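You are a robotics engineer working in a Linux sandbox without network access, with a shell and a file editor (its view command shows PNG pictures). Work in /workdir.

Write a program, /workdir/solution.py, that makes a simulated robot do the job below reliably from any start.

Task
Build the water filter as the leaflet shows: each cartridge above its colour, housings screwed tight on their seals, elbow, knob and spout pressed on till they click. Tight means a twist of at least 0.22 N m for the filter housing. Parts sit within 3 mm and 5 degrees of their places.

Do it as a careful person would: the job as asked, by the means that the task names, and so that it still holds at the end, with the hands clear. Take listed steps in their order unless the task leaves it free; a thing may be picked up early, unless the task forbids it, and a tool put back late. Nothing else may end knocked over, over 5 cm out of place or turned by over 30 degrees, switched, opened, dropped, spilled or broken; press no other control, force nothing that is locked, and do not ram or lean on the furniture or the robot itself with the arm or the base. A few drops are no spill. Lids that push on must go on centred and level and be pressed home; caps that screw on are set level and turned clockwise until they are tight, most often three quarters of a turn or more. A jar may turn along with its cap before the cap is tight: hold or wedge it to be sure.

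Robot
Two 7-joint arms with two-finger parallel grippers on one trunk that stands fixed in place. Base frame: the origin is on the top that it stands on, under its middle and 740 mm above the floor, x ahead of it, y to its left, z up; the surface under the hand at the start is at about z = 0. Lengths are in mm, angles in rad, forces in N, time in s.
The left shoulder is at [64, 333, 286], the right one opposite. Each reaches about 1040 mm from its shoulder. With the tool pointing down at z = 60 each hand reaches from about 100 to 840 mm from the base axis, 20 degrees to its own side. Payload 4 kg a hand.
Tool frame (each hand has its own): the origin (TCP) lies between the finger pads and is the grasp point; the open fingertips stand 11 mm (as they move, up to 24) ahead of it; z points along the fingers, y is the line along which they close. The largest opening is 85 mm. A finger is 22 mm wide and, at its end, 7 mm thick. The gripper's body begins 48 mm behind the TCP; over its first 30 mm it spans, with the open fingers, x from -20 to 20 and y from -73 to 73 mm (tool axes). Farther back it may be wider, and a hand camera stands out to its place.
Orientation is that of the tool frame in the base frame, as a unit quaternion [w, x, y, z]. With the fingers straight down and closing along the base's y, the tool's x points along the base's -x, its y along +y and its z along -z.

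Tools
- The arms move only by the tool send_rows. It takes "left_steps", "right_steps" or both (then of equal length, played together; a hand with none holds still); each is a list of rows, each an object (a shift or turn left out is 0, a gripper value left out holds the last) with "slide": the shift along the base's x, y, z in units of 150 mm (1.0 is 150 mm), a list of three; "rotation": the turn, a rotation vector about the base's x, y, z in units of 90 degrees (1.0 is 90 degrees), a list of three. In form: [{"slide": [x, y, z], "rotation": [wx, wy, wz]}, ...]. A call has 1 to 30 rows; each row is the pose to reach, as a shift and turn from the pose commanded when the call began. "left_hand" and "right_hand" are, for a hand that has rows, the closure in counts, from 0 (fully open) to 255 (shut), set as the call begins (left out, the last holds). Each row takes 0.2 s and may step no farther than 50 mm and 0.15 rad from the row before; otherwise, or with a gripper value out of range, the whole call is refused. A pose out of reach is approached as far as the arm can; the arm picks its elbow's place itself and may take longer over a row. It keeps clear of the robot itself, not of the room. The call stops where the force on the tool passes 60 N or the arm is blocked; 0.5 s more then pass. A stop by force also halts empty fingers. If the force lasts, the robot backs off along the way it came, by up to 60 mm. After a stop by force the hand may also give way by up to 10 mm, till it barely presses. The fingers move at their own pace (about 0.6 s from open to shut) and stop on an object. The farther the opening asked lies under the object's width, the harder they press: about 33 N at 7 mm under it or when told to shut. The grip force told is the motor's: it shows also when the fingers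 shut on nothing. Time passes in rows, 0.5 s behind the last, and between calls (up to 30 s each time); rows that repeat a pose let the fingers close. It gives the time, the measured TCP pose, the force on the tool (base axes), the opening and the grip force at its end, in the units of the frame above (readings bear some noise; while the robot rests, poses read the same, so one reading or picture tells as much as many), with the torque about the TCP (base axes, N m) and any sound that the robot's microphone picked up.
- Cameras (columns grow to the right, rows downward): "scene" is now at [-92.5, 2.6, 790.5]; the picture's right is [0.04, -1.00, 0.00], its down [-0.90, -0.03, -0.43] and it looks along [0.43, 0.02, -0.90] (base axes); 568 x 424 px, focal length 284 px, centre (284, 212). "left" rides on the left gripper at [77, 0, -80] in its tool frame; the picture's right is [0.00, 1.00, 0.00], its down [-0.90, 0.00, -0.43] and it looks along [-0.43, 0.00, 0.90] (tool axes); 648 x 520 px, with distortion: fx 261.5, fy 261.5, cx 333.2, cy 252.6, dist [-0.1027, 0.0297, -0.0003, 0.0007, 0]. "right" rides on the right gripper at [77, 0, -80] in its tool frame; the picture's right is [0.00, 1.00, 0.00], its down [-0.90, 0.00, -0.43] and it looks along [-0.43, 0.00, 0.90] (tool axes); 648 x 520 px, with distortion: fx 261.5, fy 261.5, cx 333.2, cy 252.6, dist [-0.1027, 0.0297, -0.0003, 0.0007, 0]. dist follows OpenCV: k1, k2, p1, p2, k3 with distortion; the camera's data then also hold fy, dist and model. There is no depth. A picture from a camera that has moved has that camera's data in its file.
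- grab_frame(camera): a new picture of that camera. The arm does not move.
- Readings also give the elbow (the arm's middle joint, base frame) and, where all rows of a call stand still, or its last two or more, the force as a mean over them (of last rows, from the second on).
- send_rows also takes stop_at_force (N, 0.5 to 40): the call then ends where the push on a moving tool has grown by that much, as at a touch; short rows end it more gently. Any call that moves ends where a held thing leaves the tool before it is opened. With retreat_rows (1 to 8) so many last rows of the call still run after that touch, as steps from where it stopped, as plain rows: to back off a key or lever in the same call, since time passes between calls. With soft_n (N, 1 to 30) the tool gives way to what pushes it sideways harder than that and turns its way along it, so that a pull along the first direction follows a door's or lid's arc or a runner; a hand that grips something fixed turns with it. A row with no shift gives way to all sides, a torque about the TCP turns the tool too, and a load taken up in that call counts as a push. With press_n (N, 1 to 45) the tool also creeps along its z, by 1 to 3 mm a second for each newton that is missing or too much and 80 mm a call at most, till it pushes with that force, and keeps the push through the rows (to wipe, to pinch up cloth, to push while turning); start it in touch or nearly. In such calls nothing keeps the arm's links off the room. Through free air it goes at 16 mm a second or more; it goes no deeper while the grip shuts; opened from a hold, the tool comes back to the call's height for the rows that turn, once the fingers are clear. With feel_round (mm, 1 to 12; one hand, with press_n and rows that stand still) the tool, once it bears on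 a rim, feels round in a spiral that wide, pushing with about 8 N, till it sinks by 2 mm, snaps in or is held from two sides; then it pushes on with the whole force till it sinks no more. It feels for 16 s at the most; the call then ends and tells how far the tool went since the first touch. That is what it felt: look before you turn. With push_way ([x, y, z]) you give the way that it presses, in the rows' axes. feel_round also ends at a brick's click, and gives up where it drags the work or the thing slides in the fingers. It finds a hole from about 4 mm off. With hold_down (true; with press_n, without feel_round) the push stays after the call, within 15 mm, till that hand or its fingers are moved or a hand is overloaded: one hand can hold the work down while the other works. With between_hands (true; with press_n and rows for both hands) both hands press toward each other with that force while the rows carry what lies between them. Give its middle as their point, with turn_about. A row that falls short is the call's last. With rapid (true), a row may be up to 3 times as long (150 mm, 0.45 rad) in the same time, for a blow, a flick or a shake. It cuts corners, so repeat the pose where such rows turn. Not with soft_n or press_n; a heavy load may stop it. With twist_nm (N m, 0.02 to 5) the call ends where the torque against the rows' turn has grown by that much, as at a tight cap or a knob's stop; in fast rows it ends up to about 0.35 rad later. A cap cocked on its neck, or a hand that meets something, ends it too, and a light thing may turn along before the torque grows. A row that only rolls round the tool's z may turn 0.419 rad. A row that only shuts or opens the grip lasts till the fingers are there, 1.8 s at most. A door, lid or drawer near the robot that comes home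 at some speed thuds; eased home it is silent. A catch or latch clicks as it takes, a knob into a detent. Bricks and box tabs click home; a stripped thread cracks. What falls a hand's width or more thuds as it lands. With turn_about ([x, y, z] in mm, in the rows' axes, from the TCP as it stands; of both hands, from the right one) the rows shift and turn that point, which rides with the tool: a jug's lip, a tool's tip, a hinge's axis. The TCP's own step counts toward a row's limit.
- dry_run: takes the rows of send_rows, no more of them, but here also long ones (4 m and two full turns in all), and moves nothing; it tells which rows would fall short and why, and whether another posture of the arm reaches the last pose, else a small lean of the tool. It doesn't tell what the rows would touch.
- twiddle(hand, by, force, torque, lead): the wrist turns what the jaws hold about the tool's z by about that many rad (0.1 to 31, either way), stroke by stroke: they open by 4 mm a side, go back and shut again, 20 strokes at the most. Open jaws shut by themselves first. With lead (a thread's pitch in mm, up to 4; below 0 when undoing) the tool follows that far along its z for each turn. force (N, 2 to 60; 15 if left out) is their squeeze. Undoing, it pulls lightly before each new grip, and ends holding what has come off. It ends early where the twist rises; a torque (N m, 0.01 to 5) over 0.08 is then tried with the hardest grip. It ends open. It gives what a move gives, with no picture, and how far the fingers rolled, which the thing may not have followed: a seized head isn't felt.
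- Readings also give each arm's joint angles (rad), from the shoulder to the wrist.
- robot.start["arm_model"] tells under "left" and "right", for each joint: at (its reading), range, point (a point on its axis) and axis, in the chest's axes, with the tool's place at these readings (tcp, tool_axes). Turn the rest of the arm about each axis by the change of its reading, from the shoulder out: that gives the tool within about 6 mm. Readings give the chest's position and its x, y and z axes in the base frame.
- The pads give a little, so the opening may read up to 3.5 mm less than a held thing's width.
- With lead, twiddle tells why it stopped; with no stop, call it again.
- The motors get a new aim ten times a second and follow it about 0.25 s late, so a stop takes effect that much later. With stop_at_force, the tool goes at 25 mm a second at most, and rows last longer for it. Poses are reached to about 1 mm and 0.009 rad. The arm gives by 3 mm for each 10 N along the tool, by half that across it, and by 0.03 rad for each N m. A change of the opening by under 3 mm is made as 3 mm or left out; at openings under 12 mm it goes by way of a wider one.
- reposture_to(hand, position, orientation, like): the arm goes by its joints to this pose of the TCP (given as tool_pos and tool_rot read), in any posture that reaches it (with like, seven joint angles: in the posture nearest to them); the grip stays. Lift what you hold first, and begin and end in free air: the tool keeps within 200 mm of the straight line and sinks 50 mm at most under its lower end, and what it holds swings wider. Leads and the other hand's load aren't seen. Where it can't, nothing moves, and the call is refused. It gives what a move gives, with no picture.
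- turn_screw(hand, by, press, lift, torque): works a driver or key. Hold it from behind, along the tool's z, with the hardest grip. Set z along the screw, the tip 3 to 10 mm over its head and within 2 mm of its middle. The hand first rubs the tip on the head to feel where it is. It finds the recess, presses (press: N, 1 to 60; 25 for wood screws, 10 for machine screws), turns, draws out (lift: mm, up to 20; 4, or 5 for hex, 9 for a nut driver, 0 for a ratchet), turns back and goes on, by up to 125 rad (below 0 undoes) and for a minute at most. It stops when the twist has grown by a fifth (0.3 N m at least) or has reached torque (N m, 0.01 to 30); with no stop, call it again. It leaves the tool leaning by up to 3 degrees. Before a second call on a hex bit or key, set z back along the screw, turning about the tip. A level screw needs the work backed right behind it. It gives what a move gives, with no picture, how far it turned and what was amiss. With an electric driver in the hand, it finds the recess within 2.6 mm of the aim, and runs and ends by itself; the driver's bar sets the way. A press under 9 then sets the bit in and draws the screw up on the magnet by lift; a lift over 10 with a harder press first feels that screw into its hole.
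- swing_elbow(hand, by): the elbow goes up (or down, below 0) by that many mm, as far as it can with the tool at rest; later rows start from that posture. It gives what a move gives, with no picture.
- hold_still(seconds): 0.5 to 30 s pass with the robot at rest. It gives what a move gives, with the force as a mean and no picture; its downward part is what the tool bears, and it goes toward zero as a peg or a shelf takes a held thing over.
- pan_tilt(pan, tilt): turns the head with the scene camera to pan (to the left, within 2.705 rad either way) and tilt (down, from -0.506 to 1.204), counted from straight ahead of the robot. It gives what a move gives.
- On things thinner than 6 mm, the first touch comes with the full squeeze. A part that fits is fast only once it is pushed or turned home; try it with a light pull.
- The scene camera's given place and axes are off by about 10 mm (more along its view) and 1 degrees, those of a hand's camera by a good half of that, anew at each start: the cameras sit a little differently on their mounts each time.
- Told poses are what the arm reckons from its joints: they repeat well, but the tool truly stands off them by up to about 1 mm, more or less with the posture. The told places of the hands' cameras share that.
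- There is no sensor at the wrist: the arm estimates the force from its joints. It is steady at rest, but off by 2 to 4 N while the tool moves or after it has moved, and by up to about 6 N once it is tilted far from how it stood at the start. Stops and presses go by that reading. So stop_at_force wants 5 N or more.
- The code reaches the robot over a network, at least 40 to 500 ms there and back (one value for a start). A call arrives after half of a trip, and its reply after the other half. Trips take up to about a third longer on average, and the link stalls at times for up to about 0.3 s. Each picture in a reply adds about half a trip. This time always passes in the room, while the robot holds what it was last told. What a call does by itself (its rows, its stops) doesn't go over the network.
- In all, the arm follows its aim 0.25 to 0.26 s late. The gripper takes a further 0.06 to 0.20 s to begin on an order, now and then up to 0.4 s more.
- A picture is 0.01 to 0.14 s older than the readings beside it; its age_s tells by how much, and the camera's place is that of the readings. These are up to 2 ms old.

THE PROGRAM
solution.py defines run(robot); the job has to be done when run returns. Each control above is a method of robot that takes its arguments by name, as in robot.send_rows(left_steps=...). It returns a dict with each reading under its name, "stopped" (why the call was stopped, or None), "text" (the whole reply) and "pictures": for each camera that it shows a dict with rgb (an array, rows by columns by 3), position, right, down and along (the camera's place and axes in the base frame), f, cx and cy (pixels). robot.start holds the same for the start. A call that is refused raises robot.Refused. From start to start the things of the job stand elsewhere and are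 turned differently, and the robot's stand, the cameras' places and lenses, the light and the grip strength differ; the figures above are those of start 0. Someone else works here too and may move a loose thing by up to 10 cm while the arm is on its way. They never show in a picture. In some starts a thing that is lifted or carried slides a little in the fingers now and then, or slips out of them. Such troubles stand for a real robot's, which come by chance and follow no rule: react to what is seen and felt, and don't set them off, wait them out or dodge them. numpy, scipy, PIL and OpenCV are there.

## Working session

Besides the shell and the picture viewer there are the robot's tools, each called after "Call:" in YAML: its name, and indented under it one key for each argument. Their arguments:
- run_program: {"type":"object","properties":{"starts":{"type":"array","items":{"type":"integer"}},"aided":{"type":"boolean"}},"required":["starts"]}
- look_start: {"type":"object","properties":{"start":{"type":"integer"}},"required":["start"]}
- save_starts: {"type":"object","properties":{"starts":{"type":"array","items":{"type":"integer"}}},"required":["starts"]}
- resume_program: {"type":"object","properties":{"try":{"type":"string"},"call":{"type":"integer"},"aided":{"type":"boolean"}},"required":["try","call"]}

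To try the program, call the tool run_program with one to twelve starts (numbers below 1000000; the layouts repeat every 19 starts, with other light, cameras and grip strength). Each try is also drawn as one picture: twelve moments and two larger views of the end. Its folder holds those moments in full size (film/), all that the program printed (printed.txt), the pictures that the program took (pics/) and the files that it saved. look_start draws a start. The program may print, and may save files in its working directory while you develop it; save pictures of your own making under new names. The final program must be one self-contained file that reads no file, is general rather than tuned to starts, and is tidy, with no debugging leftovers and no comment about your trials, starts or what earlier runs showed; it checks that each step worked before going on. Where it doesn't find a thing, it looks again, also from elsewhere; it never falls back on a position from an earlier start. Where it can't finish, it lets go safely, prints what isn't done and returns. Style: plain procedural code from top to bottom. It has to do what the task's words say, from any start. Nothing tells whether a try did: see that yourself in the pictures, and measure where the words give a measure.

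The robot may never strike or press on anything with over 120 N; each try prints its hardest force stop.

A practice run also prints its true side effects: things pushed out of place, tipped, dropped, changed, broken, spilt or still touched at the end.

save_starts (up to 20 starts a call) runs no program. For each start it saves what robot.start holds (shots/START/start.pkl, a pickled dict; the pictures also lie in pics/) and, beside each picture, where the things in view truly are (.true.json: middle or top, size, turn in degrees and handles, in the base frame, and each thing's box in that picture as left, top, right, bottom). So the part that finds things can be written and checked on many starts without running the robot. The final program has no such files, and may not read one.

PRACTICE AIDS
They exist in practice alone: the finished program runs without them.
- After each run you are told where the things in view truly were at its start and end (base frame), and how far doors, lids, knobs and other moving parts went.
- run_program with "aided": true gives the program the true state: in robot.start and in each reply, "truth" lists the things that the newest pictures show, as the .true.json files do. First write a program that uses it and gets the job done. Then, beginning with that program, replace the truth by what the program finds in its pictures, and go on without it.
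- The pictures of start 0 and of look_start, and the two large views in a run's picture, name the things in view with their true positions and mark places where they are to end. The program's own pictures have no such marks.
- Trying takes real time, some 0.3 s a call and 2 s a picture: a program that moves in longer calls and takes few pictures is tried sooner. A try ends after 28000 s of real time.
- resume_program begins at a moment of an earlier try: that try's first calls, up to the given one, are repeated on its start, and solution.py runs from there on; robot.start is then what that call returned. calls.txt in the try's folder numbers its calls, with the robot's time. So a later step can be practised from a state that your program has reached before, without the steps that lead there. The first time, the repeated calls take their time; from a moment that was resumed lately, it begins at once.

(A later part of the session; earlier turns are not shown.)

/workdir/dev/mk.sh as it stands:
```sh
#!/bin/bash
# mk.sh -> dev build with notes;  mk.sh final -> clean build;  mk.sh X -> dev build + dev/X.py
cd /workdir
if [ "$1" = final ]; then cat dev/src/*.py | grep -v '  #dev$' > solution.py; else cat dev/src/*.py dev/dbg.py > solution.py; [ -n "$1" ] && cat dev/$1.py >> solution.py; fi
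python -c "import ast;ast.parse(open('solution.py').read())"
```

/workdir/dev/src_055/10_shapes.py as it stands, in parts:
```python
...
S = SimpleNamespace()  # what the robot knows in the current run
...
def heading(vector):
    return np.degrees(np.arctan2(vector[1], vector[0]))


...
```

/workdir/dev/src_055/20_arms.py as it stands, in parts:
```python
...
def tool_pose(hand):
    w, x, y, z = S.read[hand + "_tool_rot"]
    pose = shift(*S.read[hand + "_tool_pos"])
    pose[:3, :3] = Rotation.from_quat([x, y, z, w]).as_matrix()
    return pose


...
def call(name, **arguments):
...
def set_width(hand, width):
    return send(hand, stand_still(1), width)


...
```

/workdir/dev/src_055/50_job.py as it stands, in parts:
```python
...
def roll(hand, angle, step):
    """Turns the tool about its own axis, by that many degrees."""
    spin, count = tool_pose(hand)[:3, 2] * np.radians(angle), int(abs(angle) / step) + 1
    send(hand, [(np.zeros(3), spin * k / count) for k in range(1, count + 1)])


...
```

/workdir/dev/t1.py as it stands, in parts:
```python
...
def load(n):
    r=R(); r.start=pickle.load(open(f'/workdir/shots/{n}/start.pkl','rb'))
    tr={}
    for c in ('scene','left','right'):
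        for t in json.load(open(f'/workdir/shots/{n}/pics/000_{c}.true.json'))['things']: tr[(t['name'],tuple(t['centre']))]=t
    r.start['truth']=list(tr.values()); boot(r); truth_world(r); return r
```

```bash
cd /workdir; cat > dev/tight.py <<'E'
import sys,pickle,glob
import numpy as np
for d in sorted(glob.glob(f'/workdir/runs/{sys.argv[1]}_start*')):
    L=pickle.load(open(d+'/log.pkl','rb'))
    tw=[i for i,c in enumerate(L) if c['name']=='twiddle']
    groups=[]
    for i in tw:
        if groups and i-groups[-1][-1]<6: groups[-1].append(i)
        else: groups.append([i])
    s=''
    for g in groups:
        h=L[g[0]]['args']['hand']; p=np.array(L[g[0]]['out'][h+'_tool_pos'])
        def near(i):
            T=[t for t in L[i]['out'].get('truth',[]) if t['name']=='filter housing' and np.hypot(*(np.array(t['centre'])-p)[:2])<15]
            return T[0] if T else None
        a=next((near(i) for i in range(g[0],0,-1) if L[i]['name']=='grab_frame' and near(i)),None)
        b=next((near(i) for i in range(g[-1],len(L)) if L[i]['name']=='grab_frame' and near(i)),None)
        rolled=sum(abs(L[i]['out']['fingers rolled']) for i in g)
        tq=[L[i]['out'][h+'_torque'][2] for i in range(g[-1],g[-1]+4)]
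        s+=' | %s n%d rolled %.1f turned %.1f z %.1f tq %s'%(h[0],len(g),np.degrees(rolled)-720,(a['yaw']-b['yaw']+180)%360-180,b['centre'][2],np.round(tq[1:3],2))
    print(d[-12:],s)
E
python dev/tight.py 055; python dev/tight.py 052
```

```text
055_start100  | l n9 rolled 1.1 turned 11.0 z 85.0 tq [-0.02  0.71] | l n9 rolled 2.1 turned 11.0 z 85.0 tq [0.08 0.81] | l n9 rolled 2.1 turned 10.0 z 85.0 tq [0.27 0.76]
055_start101  | r n9 rolled 2.1 turned 10.0 z 85.0 tq [-0.2   0.46] | l n9 rolled 2.1 turned 8.0 z 85.0 tq [0.11 0.43] | l n9 rolled 2.1 turned 8.0 z 85.0 tq [0.04 0.56]
055_start102  | r n9 rolled 2.1 turned 13.0 z 85.0 tq [0.2  0.93] | r n9 rolled 1.1 turned 13.0 z 85.0 tq [0.07 0.81] | r n9 rolled 2.1 turned 12.0 z 85.0 tq [0.07 1.1 ]
055_start103  | l n9 rolled 1.1 turned 12.0 z 85.0 tq [-0.16  0.76] | l n9 rolled 11.1 turned 10.0 z 85.0 tq [0.16 0.81] | l n9 rolled 2.1 turned 12.0 z 85.0 tq [0.04 0.76]
055_start104  | l n9 rolled 1.1 turned 9.0 z 85.0 tq [0.02 0.45] | r n9 rolled 1.1 turned 14.0 z 85.0 tq [0.21 0.62] | r n9 rolled 8.1 turned 12.0 z 85.0 tq [-0.04  1.49]
055_start105  | l n9 rolled 2.1 turned 11.0 z 85.0 tq [-0.16  1.04] | r n9 rolled 2.1 turned 10.0 z 85.0 tq [0.41 0.53] | r n9 rolled 2.1 turned 9.0 z 85.0 tq [-0.06  0.61]
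055_start106  | r n9 rolled 1.1 turned 12.0 z 85.0 tq [0.4  1.08] | r n9 rolled 2.1 turned 12.0 z 85.0 tq [0.13 0.8 ] | r n9 rolled 1.1 turned 12.0 z 85.0 tq [-0.03  0.84]
055_start107  | l n9 rolled 2.1 turned 10.0 z 85.0 tq [-0.15  0.81] | l n9 rolled 2.1 turned 10.0 z 85.0 tq [0.3  0.92] | l n9 rolled 1.1 turned 11.0 z 85.0 tq [-0.3   0.69]
055_start108  | l n9 rolled 1.1 turned 13.0 z 85.0 tq [-0.38  1.01] | l n9 rolled 2.1 turned 9.0 z 85.0 tq [-0.21  0.68] | l n9 rolled 2.1 turned 11.0 z 85.0 tq [-0.05  1.08]
055_start109  | l n9 rolled 2.1 turned 8.0 z 85.0 tq [0.14 0.76] | l n9 rolled 1.1 turned 12.0 z 85.0 tq [0.36 0.73] | r n9 rolled 1.1 turned 13.0 z 85.0 tq [-0.35  0.77]
055_start110  | l n9 rolled 2.1 turned 12.0 z 85.0 tq [-0.18  1.31] | r n9 rolled 2.1 turned 14.0 z 85.0 tq [-0.15  1.4 ] | r n9 rolled 2.1 turned 13.0 z 85.0 tq [0.22 0.75]
055_start111  | l n9 rolled 2.1 turned 12.0 z 85.0 tq [-0.31  1.76] | l n9 rolled 2.1 turned 11.0 z 85.0 tq [0.18 1.17] | l n9 rolled 2.1 turned 12.0 z 85.0 tq [0.12 1.12]
/052_start10  | l n5 rolled 635.0 turned -1.0 z 91.0 tq [-0.08 -0.07] | l n5 rolled 697.0 turned -35.0 z 91.0 tq [0.03 0.06] | l n1 rolled -11.0 turned 10.0 z 85.0 tq [0.44 0.35] | r n1 rolled -0.0 turned 12.0 z 85.0 tq [-0.88  0.62] | r n1 rolled -0.0 turned 12.0 z 85.0 tq [-0.71  0.47]
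/052_start12  | l n1 rolled 4.0 turned 10.0 z 85.0 tq [0.3  0.43] | l n1 rolled -6.0 turned 10.0 z 85.0 tq [-0.23  1.03] | l n1 rolled -18.0 turned 10.0 z 85.0 tq [-0.2   0.89]
/052_start13  | r n1 rolled -11.0 turned 11.0 z 85.0 tq [0.13 0.72] | r n1 rolled -19.0 turned 13.0 z 85.0 tq [0.02 0.52] | r n1 rolled -7.0 turned 12.0 z 85.0 tq [0.11 1.15]
/052_start16  | l n1 rolled 10.0 turned 10.0 z 85.0 tq [0.06 0.51] | l n1 rolled -8.0 turned 10.0 z 85.0 tq [-0.07  0.69] | l n1 rolled -15.0 turned 10.0 z 85.0 tq [0.15 1.  ]
/052_start17  | l n1 rolled 4.0 turned 10.0 z 85.0 tq [-0.25  0.44] | l n1 rolled 5.0 turned 9.0 z 85.0 tq [-0.11  0.51] | l n1 rolled 1.0 turned 11.0 z 85.0 tq [0.08 0.61]
/052_start18  | l n1 rolled 9.0 turned 10.0 z 85.0 tq [-0.06  0.67] | l n1 rolled 4.0 turned 12.0 z 85.0 tq [0.38 0.48] | l n1 rolled -9.0 turned 11.0 z 85.0 tq [0.1  0.56]
/052_start38  | r n1 rolled 3.0 turned 11.0 z 85.0 tq [0.35 0.92] | r n1 rolled -11.0 turned 9.0 z 85.0 tq [0.11 0.32] | r n1 rolled -4.0 turned 10.0 z 85.0 tq [0.06 0.42]
s/052_start6  | l n1 rolled -6.0 turned 10.0 z 85.0 tq [0.05 0.77] | l n1 rolled -6.0 turned 11.0 z 85.0 tq [0.11 0.44] | l n1 rolled -5.0 turned 12.0 z 85.0 tq [-0.16  0.59]
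/052_start61  | l n1 rolled -18.0 turned 10.0 z 85.0 tq [0.33 0.46] | r n1 rolled -8.0 turned 11.0 z 85.0 tq [0.28 0.61] | r n1 rolled -18.0 turned 9.0 z 85.0 tq [0.06 0.44]
/052_start75  | l n1 rolled 4.0 turned 11.0 z 85.0 tq [0.02 0.74] | l n1 rolled -0.0 turned 11.0 z 85.0 tq [-0.13  0.9 ] | l n1 rolled -9.0 turned 11.0 z 85.0 tq [-0.08  0.46]
s/052_start8  | r n1 rolled 8.0 turned 10.0 z 85.0 tq [-0.09  0.17] | r n1 rolled -4.0 turned 13.0 z 85.0 tq [-0.41  0.29] | r n1 rolled -5.0 turned 9.0 z 85.0 tq [-0.12  0.27]
s/052_start9  | l n1 rolled -5.0 turned 10.0 z 85.0 tq [-0.47  0.39] | r n1 rolled -8.0 turned 11.0 z 85.0 tq [-0.19  0.69] | r n1 rolled -10.0 turned 14.0 z 85.0 tq [0.09 0.75]
```

```bash
cd /workdir; sed -i 's/np.round(tq\[1:3\],2)/np.round([tq[2]-tq[3],tq[3]],2)/' dev/tight.py; python dev/tight.py 055 | sed 's/rolled [-0-9.]* //g; s/z 85.0 //g'; python - <<'E'
import pickle
L=pickle.load(open('/workdir/runs/055_start101/log.pkl','rb'))
tw=[i for i,c in enumerate(L) if c['name']=='twiddle']
print(tw)
for i in range(tw[17],tw[17]+4): print(i,L[i]['name'],L[i]['out']['text'][:900],'\n')
E
```

```text
055_start100  | l n9 turned 11.0 tq [0.7  0.01] | l n9 turned 11.0 tq [0.79 0.02] | l n9 turned 10.0 tq [0.71 0.05]
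055_start101  | r n9 turned 10.0 tq [ 0.6  -0.14] | l n9 turned 8.0 tq [0.35 0.08] | l n9 turned 8.0 tq [0.38 0.18]
055_start102  | r n9 turned 13.0 tq [0.92 0.01] | r n9 turned 13.0 tq [0.76 0.05] | r n9 turned 12.0 tq [0.96 0.14]
055_start103  | l n9 turned 12.0 tq [ 0.81 -0.05] | l n9 turned 10.0 tq [0.8  0.01] | l n9 turned 12.0 tq [ 0.83 -0.07]
055_start104  | l n9 turned 9.0 tq [0.41 0.04] | r n9 turned 14.0 tq [0.48 0.14] | r n9 turned 12.0 tq [1.43 0.06]
055_start105  | l n9 turned 11.0 tq [ 1.05 -0.01] | r n9 turned 10.0 tq [ 0.57 -0.04] | r n9 turned 9.0 tq [0.54 0.07]
055_start106  | r n9 turned 12.0 tq [1.04 0.04] | r n9 turned 12.0 tq [0.77 0.03] | r n9 turned 12.0 tq [0.81 0.03]
055_start107  | l n9 turned 10.0 tq [0.75 0.06] | l n9 turned 10.0 tq [ 0.93 -0.01] | l n9 turned 11.0 tq [0.64 0.05]
055_start108  | l n9 turned 13.0 tq [0.98 0.03] | l n9 turned 9.0 tq [ 0.71 -0.03] | l n9 turned 11.0 tq [ 1.14 -0.06]
055_start109  | l n9 turned 8.0 tq [0.72 0.04] | l n9 turned 12.0 tq [0.73 0.  ] | r n9 turned 13.0 tq [ 0.81 -0.04]
055_start110  | l n9 turned 12.0 tq [ 1.51 -0.2 ] | r n9 turned 14.0 tq [ 1.51 -0.11] | r n9 turned 13.0 tq [ 0.85 -0.1 ]
055_start111  | l n9 turned 12.0 tq [1.49 0.27] | l n9 turned 11.0 tq [0.97 0.2 ] | l n9 turned 12.0 tq [0.99 0.13]
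[440, 443, 446, 449, 452, 455, 458, 461, 464, 557, 560, 563, 566, 569, 572, 575, 578, 581, 660, 663, 666, 669, 672, 675, 678, 681, 684]
581 twiddle clock: 1130.0
left_tool_pos: [363.7, 110.4, 125.0]
left_tool_rot: [-0.001, -0.661, 0.75, -0.002]
left_contact_force: [0.1, 0.2, -0.5]
left_mean force: [0.27, 0.77, -0.52]
left_torque: [-0.06, 0.03, 0.01]
left_grip_width: 64.0
left_grip_force: 0.1
left_joint angles: [0.6, 0.41, -0.026, 2.016, 0.012, 0.712, 1.063]
left_elbow: [200.9, 239.9, 672.0]
right_tool_pos: [451.7, -231.5, 1002.0]
right_tool_rot: [0.722, 0.303, 0.587, 0.207]
right_contact_force: [-0.6, 0.4, 0.9]
right_mean force: [-0.53, 0.33, 0.95]
right_torque: [-0.01, 0.2, 0.11]
right_grip_width: 70.5
right_grip_force: 0.1
right_joint angles: [0.136, 0.04, -1.009, 0.597, 1.475, 1.306, 1.77]
right_elbow: [73.0, -336.9, 706.0]
chest position: [0.2, 0.0, 285.7]
chest axes: [[1.0, 0.0, 0.0], [0.0, 1.0, 0.0], [0.0, 0.0, 1.0]]
head pan, tilt: [-0.098, 1.152]
fingers rolled: 0.035
strokes: 2
stopped: the twist at the wrist rose to the to 

582 send_rows clock: 1131.7
left_tool_pos: [363.7, 110.4, 125.2]
left_tool_rot: [-0.001, -0.661, 0.75, -0.002]
left_contact_force: [0.3, 0.1, -0.5]
left_mean force: [0.11, 0.25, -0.28]
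left_torque: [0.02, -0.01, 0.11]
left_grip_width: 50.7
left_grip_force: 30.6
left_joint angles: [0.6, 0.41, -0.026, 2.016, 0.012, 0.712, 1.063]
left_elbow: [200.9, 239.9, 672.0]
right_tool_pos: [451.7, -231.5, 1002.0]
right_tool_rot: [0.722, 0.303, 0.587, 0.207]
right_contact_force: [-0.7, 0.4, 0.8]
right_mean force: [-0.52, 0.36, 0.87]
right_torque: [-0.02, 0.18, 0.12]
right_grip_width: 70.5
right_grip_force: 0.2
right_joint angles: [0.136, 0.04, -1.009, 0.597, 1.475, 1.306, 1.77]
right_elbow: [73.0, -336.9, 706.0]
left joints allow a turn about the tool's z of: [3.142, -5.411]
chest position: [0.2, 0.0, 285.7]
chest axes: [[1.0, 0.0, 0.0], [0.0, 1.0, 0.0], [0.0, 0.0, 1.0]]
head pan, tilt: [-0.098, 1.152] 

583 send_rows clock: 1134.1
left_tool_pos: [363.7, 110.3, 125.3]
left_tool_rot: [-0.001, -0.588, 0.809, -0.002]
left_contact_force: [-1.1, 0.0, 0.9]
left_torque: [-0.06, 0.02, 0.43]
left_grip_width: 50.4
left_grip_force: 29.4
left_joint angles: [0.559, 0.414, -0.082, 2.012, 0.044, 0.716, 1.218]
left_elbow: [205.8, 245.0, 671.2]
right_tool_pos: [451.7, -231.5, 1002.0]
right_tool_rot: [0.722, 0.303, 0.587, 0.207]
right_contact_force: [-0.5, 0.4, 0.9]
right_torque: [-0.02, 0.19, 0.11]
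right_grip_width: 70.5
right_grip_force: 0.1
right_joint angles: [0.136, 0.04, -1.009, 0.597, 1.475, 1.306, 1.77]
right_elbow: [73.0, -336.9, 706.0]
left joints allow a turn about the tool's z of: [2.967, -5.585]
chest position: [0.2, 0.0, 285.7]
chest axes: [[1.0, 0.0, 0.0], [0.0, 1.0, 0.0], [0.0, 0.0, 1.0]]
head pan, tilt: [-0.098, 1.152] 

584 send_rows clock: 1135.4
left_tool_pos: [363.7, 110.4, 125.2]
left_tool_rot: [-0.001, -0.584, 0.812, -0.002]
left_contact_force: [-0.4, 0.9, 1.0]
left_mean force: [-0.61, 0.7, 1.04]
left_torque: [-0.14, 0.08, 0.08]
left_grip_width: 70.5
left_grip_force: 0.1
left_joint angles: [0.557, 0.414, -0.084, 2.012, 0.045, 0.714, 1.227]
left_elbow: [206.2, 245.9, 671.2]
right_tool_pos: [451.7, -231.5, 1002.0]
right_tool_rot: [0.722, 0.303, 0.587, 0.207]
right_contact_force: [-0.4, 0.3, 0.9]
right_mean force: [-0.48, 0.3, 0.88]
right_torque: [-0.02, 0.18, 0.12]
right_grip_width: 70.5
right_grip_force: 0.1
right_joint angles: [0.136, 0.04, -1.009, 0.597, 1.475, 1.306, 1.77]
right_elbow: [73.0, -336.9, 706.0]
left joints allow a turn about the tool's z of: [2.967, -5.585]
chest position: [0.2, 0.0, 285.7]
chest axes: [[1.0, 0.0, 0.0], [0.0, 1.0, 0.0], [0.0, 0.0, 1.0]]
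head pan, tilt: [-0.098, 1.152] 
```

```bash
cd /workdir/dev; cat resume.py; cat x4.py; cat src/20_arms.py
```

```text
# ---- dev: restore the knowledge of an earlier try
def restore(robot,name,n):
    d='/workdir/runs/'+name; N=pickle.load(open(d+'/notes.pkl','rb')); old=pickle.load(open('/workdir/shots/0/start.pkl','rb'))
    L=pickle.load(open(d+'/log.pkl','rb')); st={}
    for l in L[:n+1]:
        if l['out']: st.update({k:v for k,v in l['out'].items() if k!='pictures'})
    robot.start={**st,**robot.start}; rec=Rec(robot); begin(rec); S.mounts=N['mounts']; S.base_place=N['base_place']; fence_in(N['wall'],S.base_place[0]); S.furniture=S.furniture[:1]
    for l in [l for l in L if l['name']=='grab_frame'][:16]:
        (c,p),=l['out']['pictures'].items(); make_view(c,{**p,'rgb':cv2.imdecode(p['rgb'],1)})
    S.dev_heights=N['heights']; cell=6.; field=ndimage.distance_transform_edt((np.arange(75)+.5)*cell>N['heights'][...,None],cell)-cell/2
    S.clutter=SimpleNamespace(origin=np.r_[EVERYWHERE[0],cell/2],cell=cell,field=field.astype(np.float32))
    nt=[t for t in N['notes'] if t['n']<=n][-1]
    for t,(k,_,p) in zip(S.things,nt['world']):
        t.pose=p
    for t in S.things[2:]:
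        if t.pose is not None:
            s=inverse(S.base.pose)@t.pose
            if abs(s[0,3])<30 and abs(s[1,3])<150 and s[2,3]>30 and s[2,2]>.99: t.seat=s
    for h,(k,nm,ih,w) in nt['held'].items():
        t=[t for t in S.things if t.name==nm and t.pose is None][0]; t.in_hand=t.looks=ih; t.width=w; S.held[h]=t; S.hand=h
def run(robot):
    try: restore(robot,*FROM); body()
    finally:
        pickle.dump(DBG.log,open('log.pkl','wb')); pickle.dump(dict(notes=DBG.notes,mounts=S.mounts,wall=getattr(S,'wall',0),heights=getattr(S,'dev_heights',None),base_place=getattr(S,'base_place',None)),open('notes.pkl','wb'))
exec(open('/workdir/dev/resume.py').read())
FROM=('050_start12',822)
def body():
    t=S.things[9]; note(f'picks {len(picks_of(t,t.pose))} odd {len(picks_of(t,t.pose,odd=True))}',t,t.pose,0)
    for st in steps_of_job(['white','black','orange'])[-2:]: print(install(*st))
    for h in HANDS: park(h)
# ---------------------------------------------------------------- the arms

OPEN = 85.0
TRUNK = [rod((0, 0, 0), (0, 0, 90), 50), block((-100, -27, 86), (73, 27, 110)),
         rod((0, 0, 100), (-110, 0, 760), 32), rod((-110, 0, 700), (-110, 0, 900), 100),
         *[rod((60, y, 0), (60, y, 330), 54) for y in (330, -330)]]
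BESIDE = {hand: [rod((60, y, 250), (60, y, 1000), 72)] for hand, y in zip(HANDS, (-330, 330))}  # the other arm, parked


def tip_reach(width):
    """How far the fingertips stand ahead of the tool's origin at an opening."""
    return np.sqrt(57.15 ** 2 - (width / 2 - 4.9) ** 2) - 32


def finger_balls(width):
    """Spheres in the tool's frame that fill both fingers with their links."""
    y, z = width / 2, tip_reach(width)
    one = [(x, y + t, z, 0) for x in (-11, 11) for t in (0, 7)]
    one += [(x, y + 3.5, z - d, 3.5) for x in (-7.5, 0, 7.5) for d in (3.5, 12, 22, 33)]
    one += [(0, y + 8, z - d, 7) for d in (12, 22, 32)]
    one += [(x, y + t, z - d, 9) for x in (-7, 7) for t, d in ((9, 44), (24, 50))]
    one += [(x, (y + 24) * (1 - k) + 60 * k, (z - 50) * (1 - k) - 82 * k, 10) for x in (-6, 6) for k in (0.5, 1)]
    one += [(x, (y + 9) / 2 + 6, (z - 44) / 2 - 38, 9) for x in (-11, 11)]
    one = np.array(one)
    return np.vstack([one, one * [1, -1, 1, 1]])


HAND_BALLS = np.array([(0, y, -64, 17) for y in (-16, 0, 16)] + [(0, y, -86, 21) for y in (-25, 25)]
                      + [(0, 0, z, 41) for z in (-120, -155, -190, -225, -260)]
                      + [(-43, y, z, 17) for y in (-7, 7) for z in (-93, -106)]
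                      + [(80, 0, -97, 26), (50, 0, -112, 12)] + [(60, y, -153, 21) for y in (-28, 0, 28)], float)


def hand_balls(width):
    return np.vstack([finger_balls(width), HAND_BALLS])


def learn_arm(model, chest):
    axes = unit(np.array(model["axis"], float))
    cross = np.array([np.cross(np.eye(3), axis) for axis in axes])
    tool = shift(*(np.array(model["tcp"]) + chest))
    tool[:3, :3] = Rotation.from_matrix(np.array(model["tool_axes"]).T).as_matrix()
    return SimpleNamespace(at=np.array(model["at"]), axes=axes, cross=cross, tool=tool,
                           points=np.array(model["point"]) + chest, limits=np.array(model["range"]))


def forward(hand, joints):
    """Tool poses, joint places and joint axes for rows of joint angles."""
    arm = S.arms[hand]
    change = np.atleast_2d(joints) - arm.at
    pose = np.tile(np.eye(4), (len(change), 1, 1))
    points, axes = [], []
    for i, (k, point) in enumerate(zip(arm.cross, arm.points)):
        points.append(pose[:, :3, :3] @ point + pose[:, :3, 3])
        axes.append(pose[:, :3, :3] @ arm.axes[i])
        a = change[:, i, None, None]
        step = np.eye(3) + np.sin(a) * k + (1 - np.cos(a)) * (k @ k)
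        pose[:, :3, :3] = pose[:, :3, :3] @ step
        pose[:, :3, 3] = points[-1] - pose[:, :3, :3] @ point
    return pose @ arm.tool, np.stack(points, 1), np.stack(axes, 1)


def converge(hand, joints, goals, rounds):
    """Moves rows of joint angles the least way to the goal poses; also gives what is left, in mm."""
    for k in range(rounds + 1):
        tool, points, axes = forward(hand, joints)
        spin = 0.5 * np.cross(tool[:, :3, :3], goals[..., :3, :3], axis=-2).sum(-1)
        error = np.c_[(goals[..., :3, 3] - tool[:, :3, 3]) / 1000, spin]
        if k == rounds:
            return joints, np.linalg.norm(error, axis=1) * 1000
        jac = np.concatenate([np.cross(axes, tool[:, None, :3, 3] - points) / 1000, axes], 2)
        gain = np.linalg.solve(np.swapaxes(jac, 1, 2) @ jac + 1e-5 * np.eye(6), error[..., None])
        joints = joints + np.clip((jac @ gain)[..., 0], -0.3, 0.3)


def zyz_angles(rot):
    """Both sets of z-y-z angles of rotation matrices."""
    first = np.stack([np.arctan2(rot[..., 1, 2], rot[..., 0, 2]), np.arccos(np.clip(rot[..., 2, 2], -1, 1)),
                      np.arctan2(rot[..., 2, 1], -rot[..., 2, 0])], -1)
    second = np.stack([first[..., 0] + np.pi, -first[..., 1], first[..., 2] + np.pi], -1)
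    return first, second


def postures(hand, goals):
    """Joint angles that reach the goal poses with the elbow swung to several places, and their goals' numbers."""
    tool, points, axes = (v[0] for v in forward(hand, np.zeros(7)))
    shoulder = np.r_[points[0, :2], points[1, 2]]
    upper, fore, reach = np.diff([points[1, 2], points[3, 2], points[5, 2], tool[2, 3]])
    swings = np.radians([0, -20, 20, -40, 40, -62, 62, -85, 85])
    index, swing = np.repeat(np.arange(len(goals)), len(swings)), np.tile(swings, len(goals))[:, None]
    span = goals[index, :3, 3] - reach * goals[index, :3, 2] - shoulder
    far = np.linalg.norm(span, axis=1, keepdims=True)
    keep = (far[:, 0] > 235) & (far[:, 0] < upper + fore - 8)
    index, swing, far, along = index[keep], swing[keep], far[keep], unit(span[keep])
    side = unit(np.cross(UP, along))
    out = np.cross(along, side) * np.cos(swing) + side * np.sin(swing)
    cos = (upper ** 2 + far ** 2 - fore ** 2) / (2 * upper * far)
    z3, y3 = cos * along + np.sqrt(1 - cos ** 2) * out, np.cross(out, along)
    z4 = unit(far * along - upper * z3)
    bend = np.arccos((z3 * z4).sum(1, keepdims=True))
    wrist = np.stack([np.cross(y3, z4), y3, z4], 1) @ goals[index, :3, :3] @ tool[:3, :3].T
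    rows = np.vstack([np.c_[a, bend, b] for a in zyz_angles(np.stack([np.cross(y3, z3), y3, z3], 2))
                      for b in zyz_angles(wrist)])
    rows = (rows * np.sign(axes.sum(1)) + np.pi) % (2 * np.pi) - np.pi
    index = np.tile(index, 4)
    keep = joint_room(hand, rows) > -0.05
    if not keep.any():
        return rows[keep], index[keep]
    rows, left = converge(hand, rows[keep], goals[index[keep]], 4)
    return rows[left < 1], index[keep][left < 1]


def joint_room(hand, joints):
    """How far the nearest joint is from its stop, in rad; the elbow needs less of that than the others."""
    limits = S.arms[hand].limits
    return (np.minimum(joints - limits[:, 0], limits[:, 1] - joints) * [1, 1, 1, 2.5, 1, 1, 1]).min(-1)


def arm_balls(points, axes):
    """Centres and radii of spheres that fill the upper arm and the forearm."""
    k = np.array([0.3, 0.5, 0.7, 0.88])[:, None]
    shoulder, elbow, wrist = points[:, 1, None], points[:, 3, None], points[:, 5, None]
    sides = np.array([-1.0, 1.0])[:, None]
    centres = [shoulder + k * (elbow - shoulder), elbow + 28 * sides * axes[:, 3, None],
               elbow + k * (wrist - elbow), wrist + 20 * sides * axes[:, 5, None]]
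    return np.concatenate(centres, 1), np.array([54] * 4 + [52] * 2 + [50, 46, 44, 44] + [42] * 2, float)


def other_hand(hand):
    return HANDS[1 - HANDS.index(hand)]


def tool_pose(hand):
    w, x, y, z = S.read[hand + "_tool_rot"]
    pose = shift(*S.read[hand + "_tool_pos"])
    pose[:3, :3] = Rotation.from_quat([x, y, z, w]).as_matrix()
    return pose


def joints_of(hand):
    return np.array(S.read[hand + "_joint angles"])


def width_of(hand):
    return S.read[hand + "_grip_width"]


# ---------------------------------------------------------------- keeping clear

FAR = 40.0  # gaps wider than this are all the same
BACK, RIGHT, CEILING = -200.0, -700.0, 1150.0  # the arms keep within these bounds


def gap_to_pieces(pieces, pose, centres, radii, gap):
    """Lowers the spheres' gaps to their distances from the pieces."""
    corners = place(pose, np.vstack([piece.points for piece in pieces]))
    reach = (radii + FAR)[:, None]
    near = np.flatnonzero(((centres > corners.min(0) - reach) & (centres < corners.max(0) + reach)).all(1))
    if len(near):
        for piece in pieces:
            gap[near] = np.minimum(gap[near], depth_field(piece, pose, centres[near]) - radii[near])


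def room_gap(centres, radii, skip=None, table=True, fences=True):
    """The least gap, for each row of spheres, to the table, the room and all things but the skipped one."""
    shape = centres.shape[:-1]
    centres, radii = centres.reshape(-1, 3), np.broadcast_to(radii, shape).ravel()
    x, y, z = centres.T
    gap = np.minimum(FAR, np.minimum.reduce([x - BACK, y - RIGHT, S.wall - y, CEILING - z]) - radii)
    if table:
        gap = np.minimum(gap, z - radii)
    if fences and S.furniture:
        gap_to_pieces(S.furniture, np.eye(4), centres, radii, gap)
    if S.clutter is not None:
        cells = ((centres - S.clutter.origin) / S.clutter.cell).T
        near = np.flatnonzero(((cells >= 0) & (cells <= np.array(S.clutter.field.shape)[:, None] - 1)).all(0))
        gap[near] = np.minimum(gap[near], ndimage.map_coordinates(S.clutter.field, cells[:, near], order=1) - radii[near])
    for thing in S.things:
        if thing is not skip and thing.pose is not None:
            gap_to_pieces(SHAPES[thing.kind], thing.pose, centres, radii, gap)
    return gap.reshape(shape).min(-1)


def trunk_gap(centres, radii, limbs=()):
    """The least gap, for each row of spheres, to the trunk, the arms' feet and these limbs."""
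    shape = centres.shape[:-1]
    centres, radii = centres.reshape(-1, 3), np.broadcast_to(radii, shape).ravel()
    gap = np.full(len(radii), FAR)
    for piece in (*TRUNK, *limbs):
        gap_to_pieces([piece], np.eye(4), centres, radii, gap)
    return gap.reshape(shape).min(-1)


def limbs_of(hand):
    """Rods that cover an arm as it stands now."""
    tool, points, _ = (v[0] for v in forward(hand, joints_of(hand)))
    ends = [*points[[1, 3, 5]], tool[:3, 3]]
    return ([rod(a, b, radius, 6) for a, b, radius in zip(ends, ends[1:], (70, 70, 100))]
            + [rod(point - 70 * UP, point + 70 * UP, 70, 6) for point in ends[:3]])


def limb_gap(hand, joints, others):
    """The least gap of the arm's links, and of the hand to its own upper arm. It is also made small near singular
    postures and near those that the arm would not take."""
    tool, points, axes = forward(hand, joints)
    centres, radii = arm_balls(points, axes)
    grip = place(tool, HAND_BALLS[:, :3])
    own = np.linalg.norm(grip[:, :, None] - centres[:, None, :4], axis=-1) - HAND_BALLS[:, 3, None] - radii[:4]
    jac = np.concatenate([np.cross(axes, tool[:, None, :3, 3] - points) / 400, axes], 2)
    return np.minimum.reduce([room_gap(centres, radii), trunk_gap(centres[:, 1:], radii[1:], others), own.min((1, 2)),
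                              1200 * np.linalg.svd(jac, compute_uv=False)[:, -1],
                              *[100 * np.linalg.norm(joints - barred, axis=1) - 10 for barred in S.barred[hand]]])


def hand_gap(tools, balls, others):
    centres = place(tools, balls[:, :3])
    return np.minimum(room_gap(centres, balls[:, 3]), trunk_gap(centres, balls[:, 3], others))


def carried_balls(hand):
    """Spheres in the tool's frame for the hand as it is now, with what it holds."""
    balls, held = hand_balls(width_of(hand)), S.held[hand]
    if held:
        own = balls_of(held.kind)
        balls = np.vstack([balls, np.c_[place(held.in_hand, own[:, :3]), own[:, 3]]])
    return balls


def rank_ways(hand, ways, costs):
    """Of several ways, each a list of tool poses to pass in straight lines, those that the arm can take, the best first.

    Each comes as its total cost, its number and the joint angles at its first pose.
    """
    if not len(ways):
        return []
    ways = np.array(ways)
    rows, index = postures(hand, ways[:, 0])
    now, room, gap, bent = rows, joint_room(hand, rows), np.full(len(rows), FAR), np.abs(rows[:, 5])
    for leg in range(ways.shape[1]):
        for k in (1 / 3, 2 / 3, 1) if leg and len(rows) else ():
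            now, left = converge(hand, now, ways[index, leg - 1] * (1 - k) + ways[index, leg] * k, 2)
            room = np.minimum(room, np.where(left < 2, joint_room(hand, now), -1))
            bent = np.minimum(bent, np.abs(now[:, 5]))
        keep = room > 0.1
        if keep.any():
            gap[keep] = np.minimum(gap[keep], limb_gap(hand, now[keep], BESIDE[hand]))
        rows, now, index, room, gap, bent = (v[keep & (gap > 8)] for v in (rows, now, index, room, gap, bent))
    costs = costs + S.doubt * S.dice.random(len(ways))  # after setbacks, other ways get their chance
    score = (costs[index] + 6 * np.maximum(0.45 - room, 0) + 0.08 * np.maximum(30 - gap, 0)
             + 5 * np.maximum(0.4 - bent, 0) + 1.5 * np.maximum(0.7 - now[:, 3], 0)
             + 0.25 * np.linalg.norm(rows - joints_of(hand), axis=1) + 0.5 * np.abs(rows[:, 1]))
    order = np.argsort(score)
    return [(score[k], index[k], rows[k]) for k in order[np.sort(np.unique(index[order], return_index=True)[1])]]


# ---------------------------------------------------------------- moving

def call(name, **arguments):
    reply = getattr(S.robot, name)(**arguments)
    S.read.update({key: value for key, value in reply.items() if key != "pictures"})
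    note_call(name, arguments, reply)  #dev
    heard = str(reply.get("heard"))
    if "snap" in heard or "pop" in heard:  # a part has gone home, or has come out again
        S.clicked = heard.rfind("snap") > heard.rfind("pop")
    for hand, thing in S.held.items():
        if thing and width_of(hand) < thing.width - 4:
            S.held[hand], thing.last_seen = None, tool_pose(hand)[:2, 3]
            raise Setback(f"the {thing.name} slipped out of the fingers")
    return reply


def send(hand, rows, width=None, **options):
    """Sends rows of (shift in mm, rotation vector in rad), with an opening in mm."""
    options[hand + "_steps"] = [{"slide": [float(v) / 150 for v in slide], "rotation": [float(v) * 2 / np.pi for v in spin]}
                                for slide, spin in rows]
    if width is not None:
        options[hand + "_hand"] = int(np.clip(round((OPEN + 0.2 - width) * 3), 0, 255))
    return call("send_rows", **options)


def stand_still(count):
    return [(np.zeros(3), np.zeros(3))] * count


def glide(hand, goal, step=20.0, **options):
    """Moves the tool in a straight line."""
    now = tool_pose(hand)
    slide, spin = goal[:3, 3] - now[:3, 3], Rotation.from_matrix(goal[:3, :3] @ now[:3, :3].T).as_rotvec()
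    count = int(np.clip(np.ceil(max(np.linalg.norm(slide) / step, np.linalg.norm(spin) / 0.1)), 1, 30))
    return send(hand, [(slide * k / count, spin * k / count) for k in range(1, count + 1)], **options)


def set_width(hand, width):
    return send(hand, stand_still(1), width)


def leg_gap(hand, start, end, balls, others):
    """The gaps along a straight way in joint space."""
    count = int(np.abs(end - start).max() / 0.04) + 2
    rows = np.linspace(start, end, count)
    return np.minimum(limb_gap(hand, rows, others), hand_gap(forward(hand, rows)[0], balls, others))


def find_route(hand, start, end):
    """Joint angles to pass between two postures so that nothing is touched, by growing a tree of paths from each."""
    balls, others, limits = carried_balls(hand), limbs_of(other_hand(hand)), S.arms[hand].limits
    ends = [leg_gap(hand, q, q, balls, others)[0] for q in (start, end)]

    def advance(a, b):
        gaps = leg_gap(hand, a, b, balls, others)
        rows = np.linspace(a, b, len(gaps))
        need = [gap - 2 + 20 * np.abs(rows - q).max(1) for gap, q in zip(ends, (start, end))]
        blocked = np.flatnonzero(gaps < np.minimum.reduce([*need, np.full(len(gaps), 20.0)]))
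        return rows[max(blocked[0] - 3, 0)] if len(blocked) else b

    def free(a, b):
        return advance(a, b) is b

    def shortened(path):
        if len(path) < 2:
            return []
        k = next((k for k in range(len(path) - 1, 1, -1) if free(path[0], path[k])), 1)
        return [path[k]] + shortened(path[k:])

    if free(start, end):
        return [end]
    trees = [[[start]], [[end]]]
    for tree, q in zip(trees, (start, end)):
        pose = forward(hand, q)[0]
        for rise in ((0, 0, 70), (0, -30, 140), (-40, -60, 220)):
            via = converge(hand, q[None], shift(*rise) @ pose, 6)[0][0]
            if joint_room(hand, via) > 0.05 and free(tree[-1][-1], via):
                tree.append(tree[-1] + [via])
    for a, b in sorted(product(*trees), key=lambda pair: len(pair[0]) + len(pair[1]))[1:]:
        if free(a[-1], b[-1]):
            return a[1:] + b[::-1]
    for attempt in range(400):
        mix = S.dice.random(7)
        via = start * mix + end * (1 - mix) + S.dice.normal(0, 0.2 + attempt / 200, 7)
        via = np.clip(via, limits[:, 0] + 0.1, limits[:, 1] - 0.1)
        for tree in trees[::(-1) ** attempt]:
            goal, nearest = via, min(tree, key=lambda path: np.linalg.norm(path[-1] - via))
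            via = advance(nearest[-1], goal)
            tree.append(nearest + [via])
        if via is goal:
            return shortened(trees[0][-1] + trees[1][-1][-2::-1])
    raise Setback(f"no clear way for the {hand} arm")


def hop(hand, joints, pose):
    """A step through joint space, so short that the arm has no cause to stray. Tells whether it took that posture."""
    x, y, z, w = Rotation.from_matrix(pose[:3, :3]).as_quat()
    try:
        reply = call("reposture_to", hand=hand, position=[float(v) for v in pose[:3, 3]],
                     orientation=[float(v) for v in (w, x, y, z)], like=[float(v) for v in joints])
    except S.robot.Refused:
        reply = None
    asked, taken = forward(hand, [joints, joints_of(hand)])[1][:, 3]
    if not reply or reply["stopped"] or np.linalg.norm(asked - taken) > 60:
        S.barred[hand].append(joints)
        note(f"BARRED {joints}")  #dev
        if reply and reply["stopped"]:
            raise Setback(reply["stopped"])
        return False
    return True


def follow_route(hand, joints, pose=None):
    for _ in range(4):
        route = [joints_of(hand), *find_route(hand, joints_of(hand), joints)]
        rows = np.vstack([np.linspace(a, b, int(np.linalg.norm(b - a) / 0.36) + 2)[1:] for a, b in zip(route, route[1:])])
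        poses = forward(hand, rows)[0]
        if pose is not None:
            poses[-1] = pose
        if all(hop(hand, row, goal) for row, goal in zip(rows, poses)):
            return
    raise Setback(f"the {hand} arm does not take the posture asked")


def park(hand):
    """Raises an arm upright, out of the other arm's way and out of the head's view."""
    now, limits = joints_of(hand), S.arms[hand].limits
    if forward(hand, now)[1][0, 5, 2] > 930:
        return
    steps = np.linspace(-2.4, 2.4, 9)
    rows = np.array([[now[0] + a, 0.04 * np.sign(now[1]), now[2] + b, 0.6, now[4] + c, bend, now[6]]
                     for a in steps for b in steps[2:-2] for c in steps[2:-2] for bend in (-1.3, 1.3)])
    rows = np.clip(rows, limits[:, 0] + 0.2, limits[:, 1] - 0.2)
    others, (tools, points, _) = limbs_of(other_hand(hand)), forward(hand, rows)
    gap = np.minimum(limb_gap(hand, rows, others), hand_gap(tools, carried_balls(hand), others))
    x, y, z = tools[:, :3, 3].T
    astray = np.maximum([200 - x, 60 - points[:, 5, 0], 100 - y * (0.5 if hand == "left" else -0.5), 900 - z], 0).sum(0)
    follow_route(hand, rows[np.argmin(np.linalg.norm(rows - now, axis=1) + 0.3 * (FAR - gap) + 0.02 * astray)])


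def travel(hand, joints, pose):
    park(other_hand(hand))
    follow_route(hand, joints, pose)


def go_to_one_of(hand, poses, costs, margin=15):
    """Takes the tool to the best of some poses that is clear, and tells whether there was one."""
    poses = np.array(poses)
    gaps = hand_gap(poses, carried_balls(hand), BESIDE[hand])
    poses, costs = poses[gaps > margin], (costs + 0.03 * (FAR - gaps))[gaps > margin]
    for _, index, joints in rank_ways(hand, poses[:, None], costs):
        travel(hand, joints, poses[index])
        return True
    return False
```

```bash
cd /workdir/dev; cat > x6.py <<'E'
exec(open('/workdir/dev/resume.py').read())
FROM=('055_start101',578)
def body():
    h='left'
    def yaw():
        r=call('grab_frame',camera=h); p=tool_pose(h)[:3,3]
        T=r['truth']
        return [(t['name'][7:],t['yaw'],t['centre']) for t in T if (t['name']=='filter housing' and np.hypot(*(np.array(t['centre'])-p)[:2])<15) or t['name']=='filter base']
    print('after 8 strokes',yaw())
    set_width(h,66); roll(h,-60,15)
    for k in range(14):
        set_width(h,0); t0=S.read[h+'_torque'][2]; a0=heading(tool_pose(h)[:3,0])
        roll(h,[3,3,3,3,3,3,3,3,3,3,6,6,6,6][k],1.5); t1=S.read[h+'_torque'][2]; a1=heading(tool_pose(h)[:3,0]); y1=yaw()
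        set_width(h,62); t2=S.read[h+'_torque'][2]; a2=heading(tool_pose(h)[:3,0])
        print(k,'tq %.2f %.2f %.2f'%(t0,t1,t2),'tool %.1f %.1f'%(a0-a1,a1-a2),y1,yaw(),S.read.get('heard'))
E
./mk.sh x6
```

```text
(no output)
```

Call:
resume_program:
  try: "055_start101"
  call: 578
  aided: true

```text
start 101: the program ran to its end; ended at 1199 s after 73 calls; force stops 0; side effects: none; picture: runs/056_start101/film.png
truly, at the start (base frame, mm): housing seal middle [245.0, 159.0, 19.0], turned -85.0 degrees; sediment cartridge middle [466.0, 33.0, 40.0], turned -56.0 degrees; housing seal middle [253.0, 74.0, 19.0], turned -85.0 degrees; carbon cartridge middle [457.0, -37.0, 40.0], turned -64.0 degrees; housing seal middle [261.0, -10.0, 19.0], turned -85.0 degrees; mineral cartridge middle [167.0, 189.0, 40.0], turned 163.0 degrees; filter housing middle [427.0, 382.0, 26.0], turned 69.0 degrees; filter housing middle [248.0, 343.0, 26.0], turned 98.0 degrees; filter housing middle [269.0, 458.0, 26.0], turned 41.0 degrees; inlet elbow middle [465.0, 442.0, 8.0], turned -85.0 degrees; valve knob middle [402.0, -169.0, 12.0], turned -65.0 degrees; swivel spout middle [466.0, -116.0, 9.0], turned -140.0 degrees; filter base middle [365.0, 110.0, 25.0], turned -90.0 degrees; filter leaflet middle [609.0, 110.0, 133.0], turned -90.0 degrees; seal board middle [253.0, 74.0, 12.0], turned -85.0 degrees
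truly, at the end (base frame, mm): housing seal middle [364.0, 109.0, 36.0], turned -114.0 degrees; sediment cartridge middle [363.0, 195.0, 74.0], turned -29.0 degrees; housing seal middle [363.0, 195.0, 36.0], turned -50.0 degrees; carbon cartridge middle [363.0, 110.0, 74.0], turned -42.0 degrees; housing seal middle [365.0, 26.0, 37.0], turned -112.0 degrees; mineral cartridge middle [365.0, 25.0, 74.0], turned 120.0 degrees; filter housing middle [364.0, 110.0, 85.0], turned 21.0 degrees; filter housing middle [363.0, 195.0, 85.0], turned -58.0 degrees; filter housing middle [269.0, 458.0, 26.0], turned 41.0 degrees; inlet elbow middle [465.0, 442.0, 8.0], turned -85.0 degrees; valve knob middle [402.0, -169.0, 12.0], turned -65.0 degrees; swivel spout middle [466.0, -116.0, 9.0], turned -140.0 degrees; filter base middle [364.0, 110.0, 25.0], turned -90.0 degrees; seal board middle [252.0, 75.0, 12.0], turned -85.0 degrees; filter leaflet middle [609.0, 110.0, 133.0], turned -90.0 degrees; tap cover middle [400.0, -285.0, 19.0], turned -90.0 degrees
.0])] [('housing', 27.0, [364.0, 110.0, 85.0]), ('base', -90.0, [364.0, 110.0, 25.0])] None
2 tq 0.09 0.50 0.06 tool 2.5 0.6 [('housing', 26.0, [364.0, 110.0, 85.0]), ('base', -90.0, [364.0, 110.0, 25.0])] [('housing', 26.0, [364.0, 110.0, 85.0]), ('base', -90.0, [364.0, 110.0, 25.0])] None
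3 tq -0.12 0.33 0.15 tool 1.5 0.5 [('housing', 25.0, [364.0, 110.0, 85.0]), ('base', -90.0, [364.0, 110.0, 25.0])] [('housing', 25.0, [364.0, 110.0, 85.0]), ('base', -90.0, [364.0, 110.0, 25.0])] None
4 tq 0.11 0.85 0.13 tool 2.4 1.5 [('housing', 23.0, [364.0, 110.0, 85.0]), ('base', -90.0, [364.0, 110.0, 25.0])] [('housing', 23.0, [364.0, 110.0, 85.0]), ('base', -90.0, [364.0, 110.0, 25.0])] None
5 tq 0.22 1.09 0.11 tool 1.1 1.7 [('housing', 23.0, [364.0, 110.0, 85.0]), ('base', -90.0, [364.0, 110.0, 25.0])] [('housing', 22.0, [364.0, 110.0, 85.0]), ('base', -90.0, [364.0, 110.0, 25.0])] None
6 tq 0.28 0.88 0.02 tool 1.6 1.6 [('housing', 22.0, [364.0, 110.0, 85.0]), ('base', -90.0, [364.0, 110.0, 25.0])] [('housing', 22.0, [364.0, 110.0, 85.0]), ('base', -90.0, [364.0, 110.0, 25.0])] None
7 tq 0.06 0.82 0.09 tool 1.5 1.6 [('housing', 22.0, [364.0, 110.0, 85.0]), ('base', -90.0, [364.0, 110.0, 25.0])] [('housing', 22.0, [364.0, 110.0, 85.0]), ('base', -90.0, [364.0, 110.0, 25.0])] None
8 tq -0.07 0.72 0.02 tool 1.9 1.4 [('housing', 22.0, [364.0, 110.0, 85.0]), ('base', -90.0, [364.0, 110.0, 25.0])] [('housing', 22.0, [364.0, 110.0, 85.0]), ('base', -90.0, [364.0, 110.0, 25.0])] None
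9 tq 0.19 0.65 0.02 tool 1.7 0.9 [('housing', 22.0, [364.0, 110.0, 85.0]), ('base', -90.0, [364.0, 110.0, 25.0])] [('housing', 22.0, [364.0, 110.0, 85.0]), ('base', -90.0, [364.0, 110.0, 25.0])] None
10 tq 0.24 0.34 0.10 tool 5.4 0.8 [('housing', 22.0, [364.0, 110.0, 85.0]), ('base', -90.0, [364.0, 110.0, 25.0])] [('housing', 22.0, [364.0, 110.0, 85.0]), ('base', -90.0, [364.0, 110.0, 25.0])] None
11 tq 0.15 0.92 0.07 tool 4.3 1.7 [('housing', 21.0, [364.0, 110.0, 85.0]), ('base', -90.0, [364.0, 110.0, 25.0])] [('housing', 21.0, [364.0, 110.0, 85.0]), ('base', -90.0, [364.0, 110.0, 25.0])] None
12 tq 0.27 0.88 -0.04 tool 4.5 1.5 [('housing', 21.0, [364.0, 110.0, 85.0]), ('base', -90.0, [364.0, 110.0, 25.0])] [('housing', 21.0, [364.0, 110.0, 85.0]), ('base', -90.0, [364.0, 110.0, 25.0])] None
13 tq -0.13 0.55 0.01 tool 4.9 0.8 [('housing', 21.0, [364.0, 110.0, 85.0]), ('base', -90.0, [364.0, 110.0, 25.0])] [('housing', 21.0, [364.0, 110.0, 85.0]), ('base', -90.0, [364.0, 110.0, 25.0])] None
```

```bash
cd /workdir; cut -c1-200 runs/056_start101/printed.txt | head -4; cat dev/tight.py | head -0
```

```text
after 8 strokes [('housing', 31.0, [364.0, 110.0, 85.0]), ('base', -90.0, [364.0, 110.0, 25.0])]
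0 tq 0.11 0.40 0.16 tool 2.6 0.4 [('housing', 29.0, [364.0, 110.0, 85.0]), ('base', -90.0, [364.0, 110.0, 25.0])] [('housing', 29.0, [364.0, 110.0, 85.0]), ('base', -90.0, [364.0, 110.0, 25.0])] None
1 tq -0.01 0.48 0.16 tool 2.1 0.9 [('housing', 27.0, [364.0, 110.0, 85.0]), ('base', -90.0, [364.0, 110.0, 25.0])] [('housing', 27.0, [364.0, 110.0, 85.0]), ('base', -90.0, [364.0, 110.0, 25.0])] None
2 tq 0.09 0.50 0.06 tool 2.5 0.6 [('housing', 26.0, [364.0, 110.0, 85.0]), ('base', -90.0, [364.0, 110.0, 25.0])] [('housing', 26.0, [364.0, 110.0, 85.0]), ('base', -90.0, [364.0, 110.0, 25.0])] None
```

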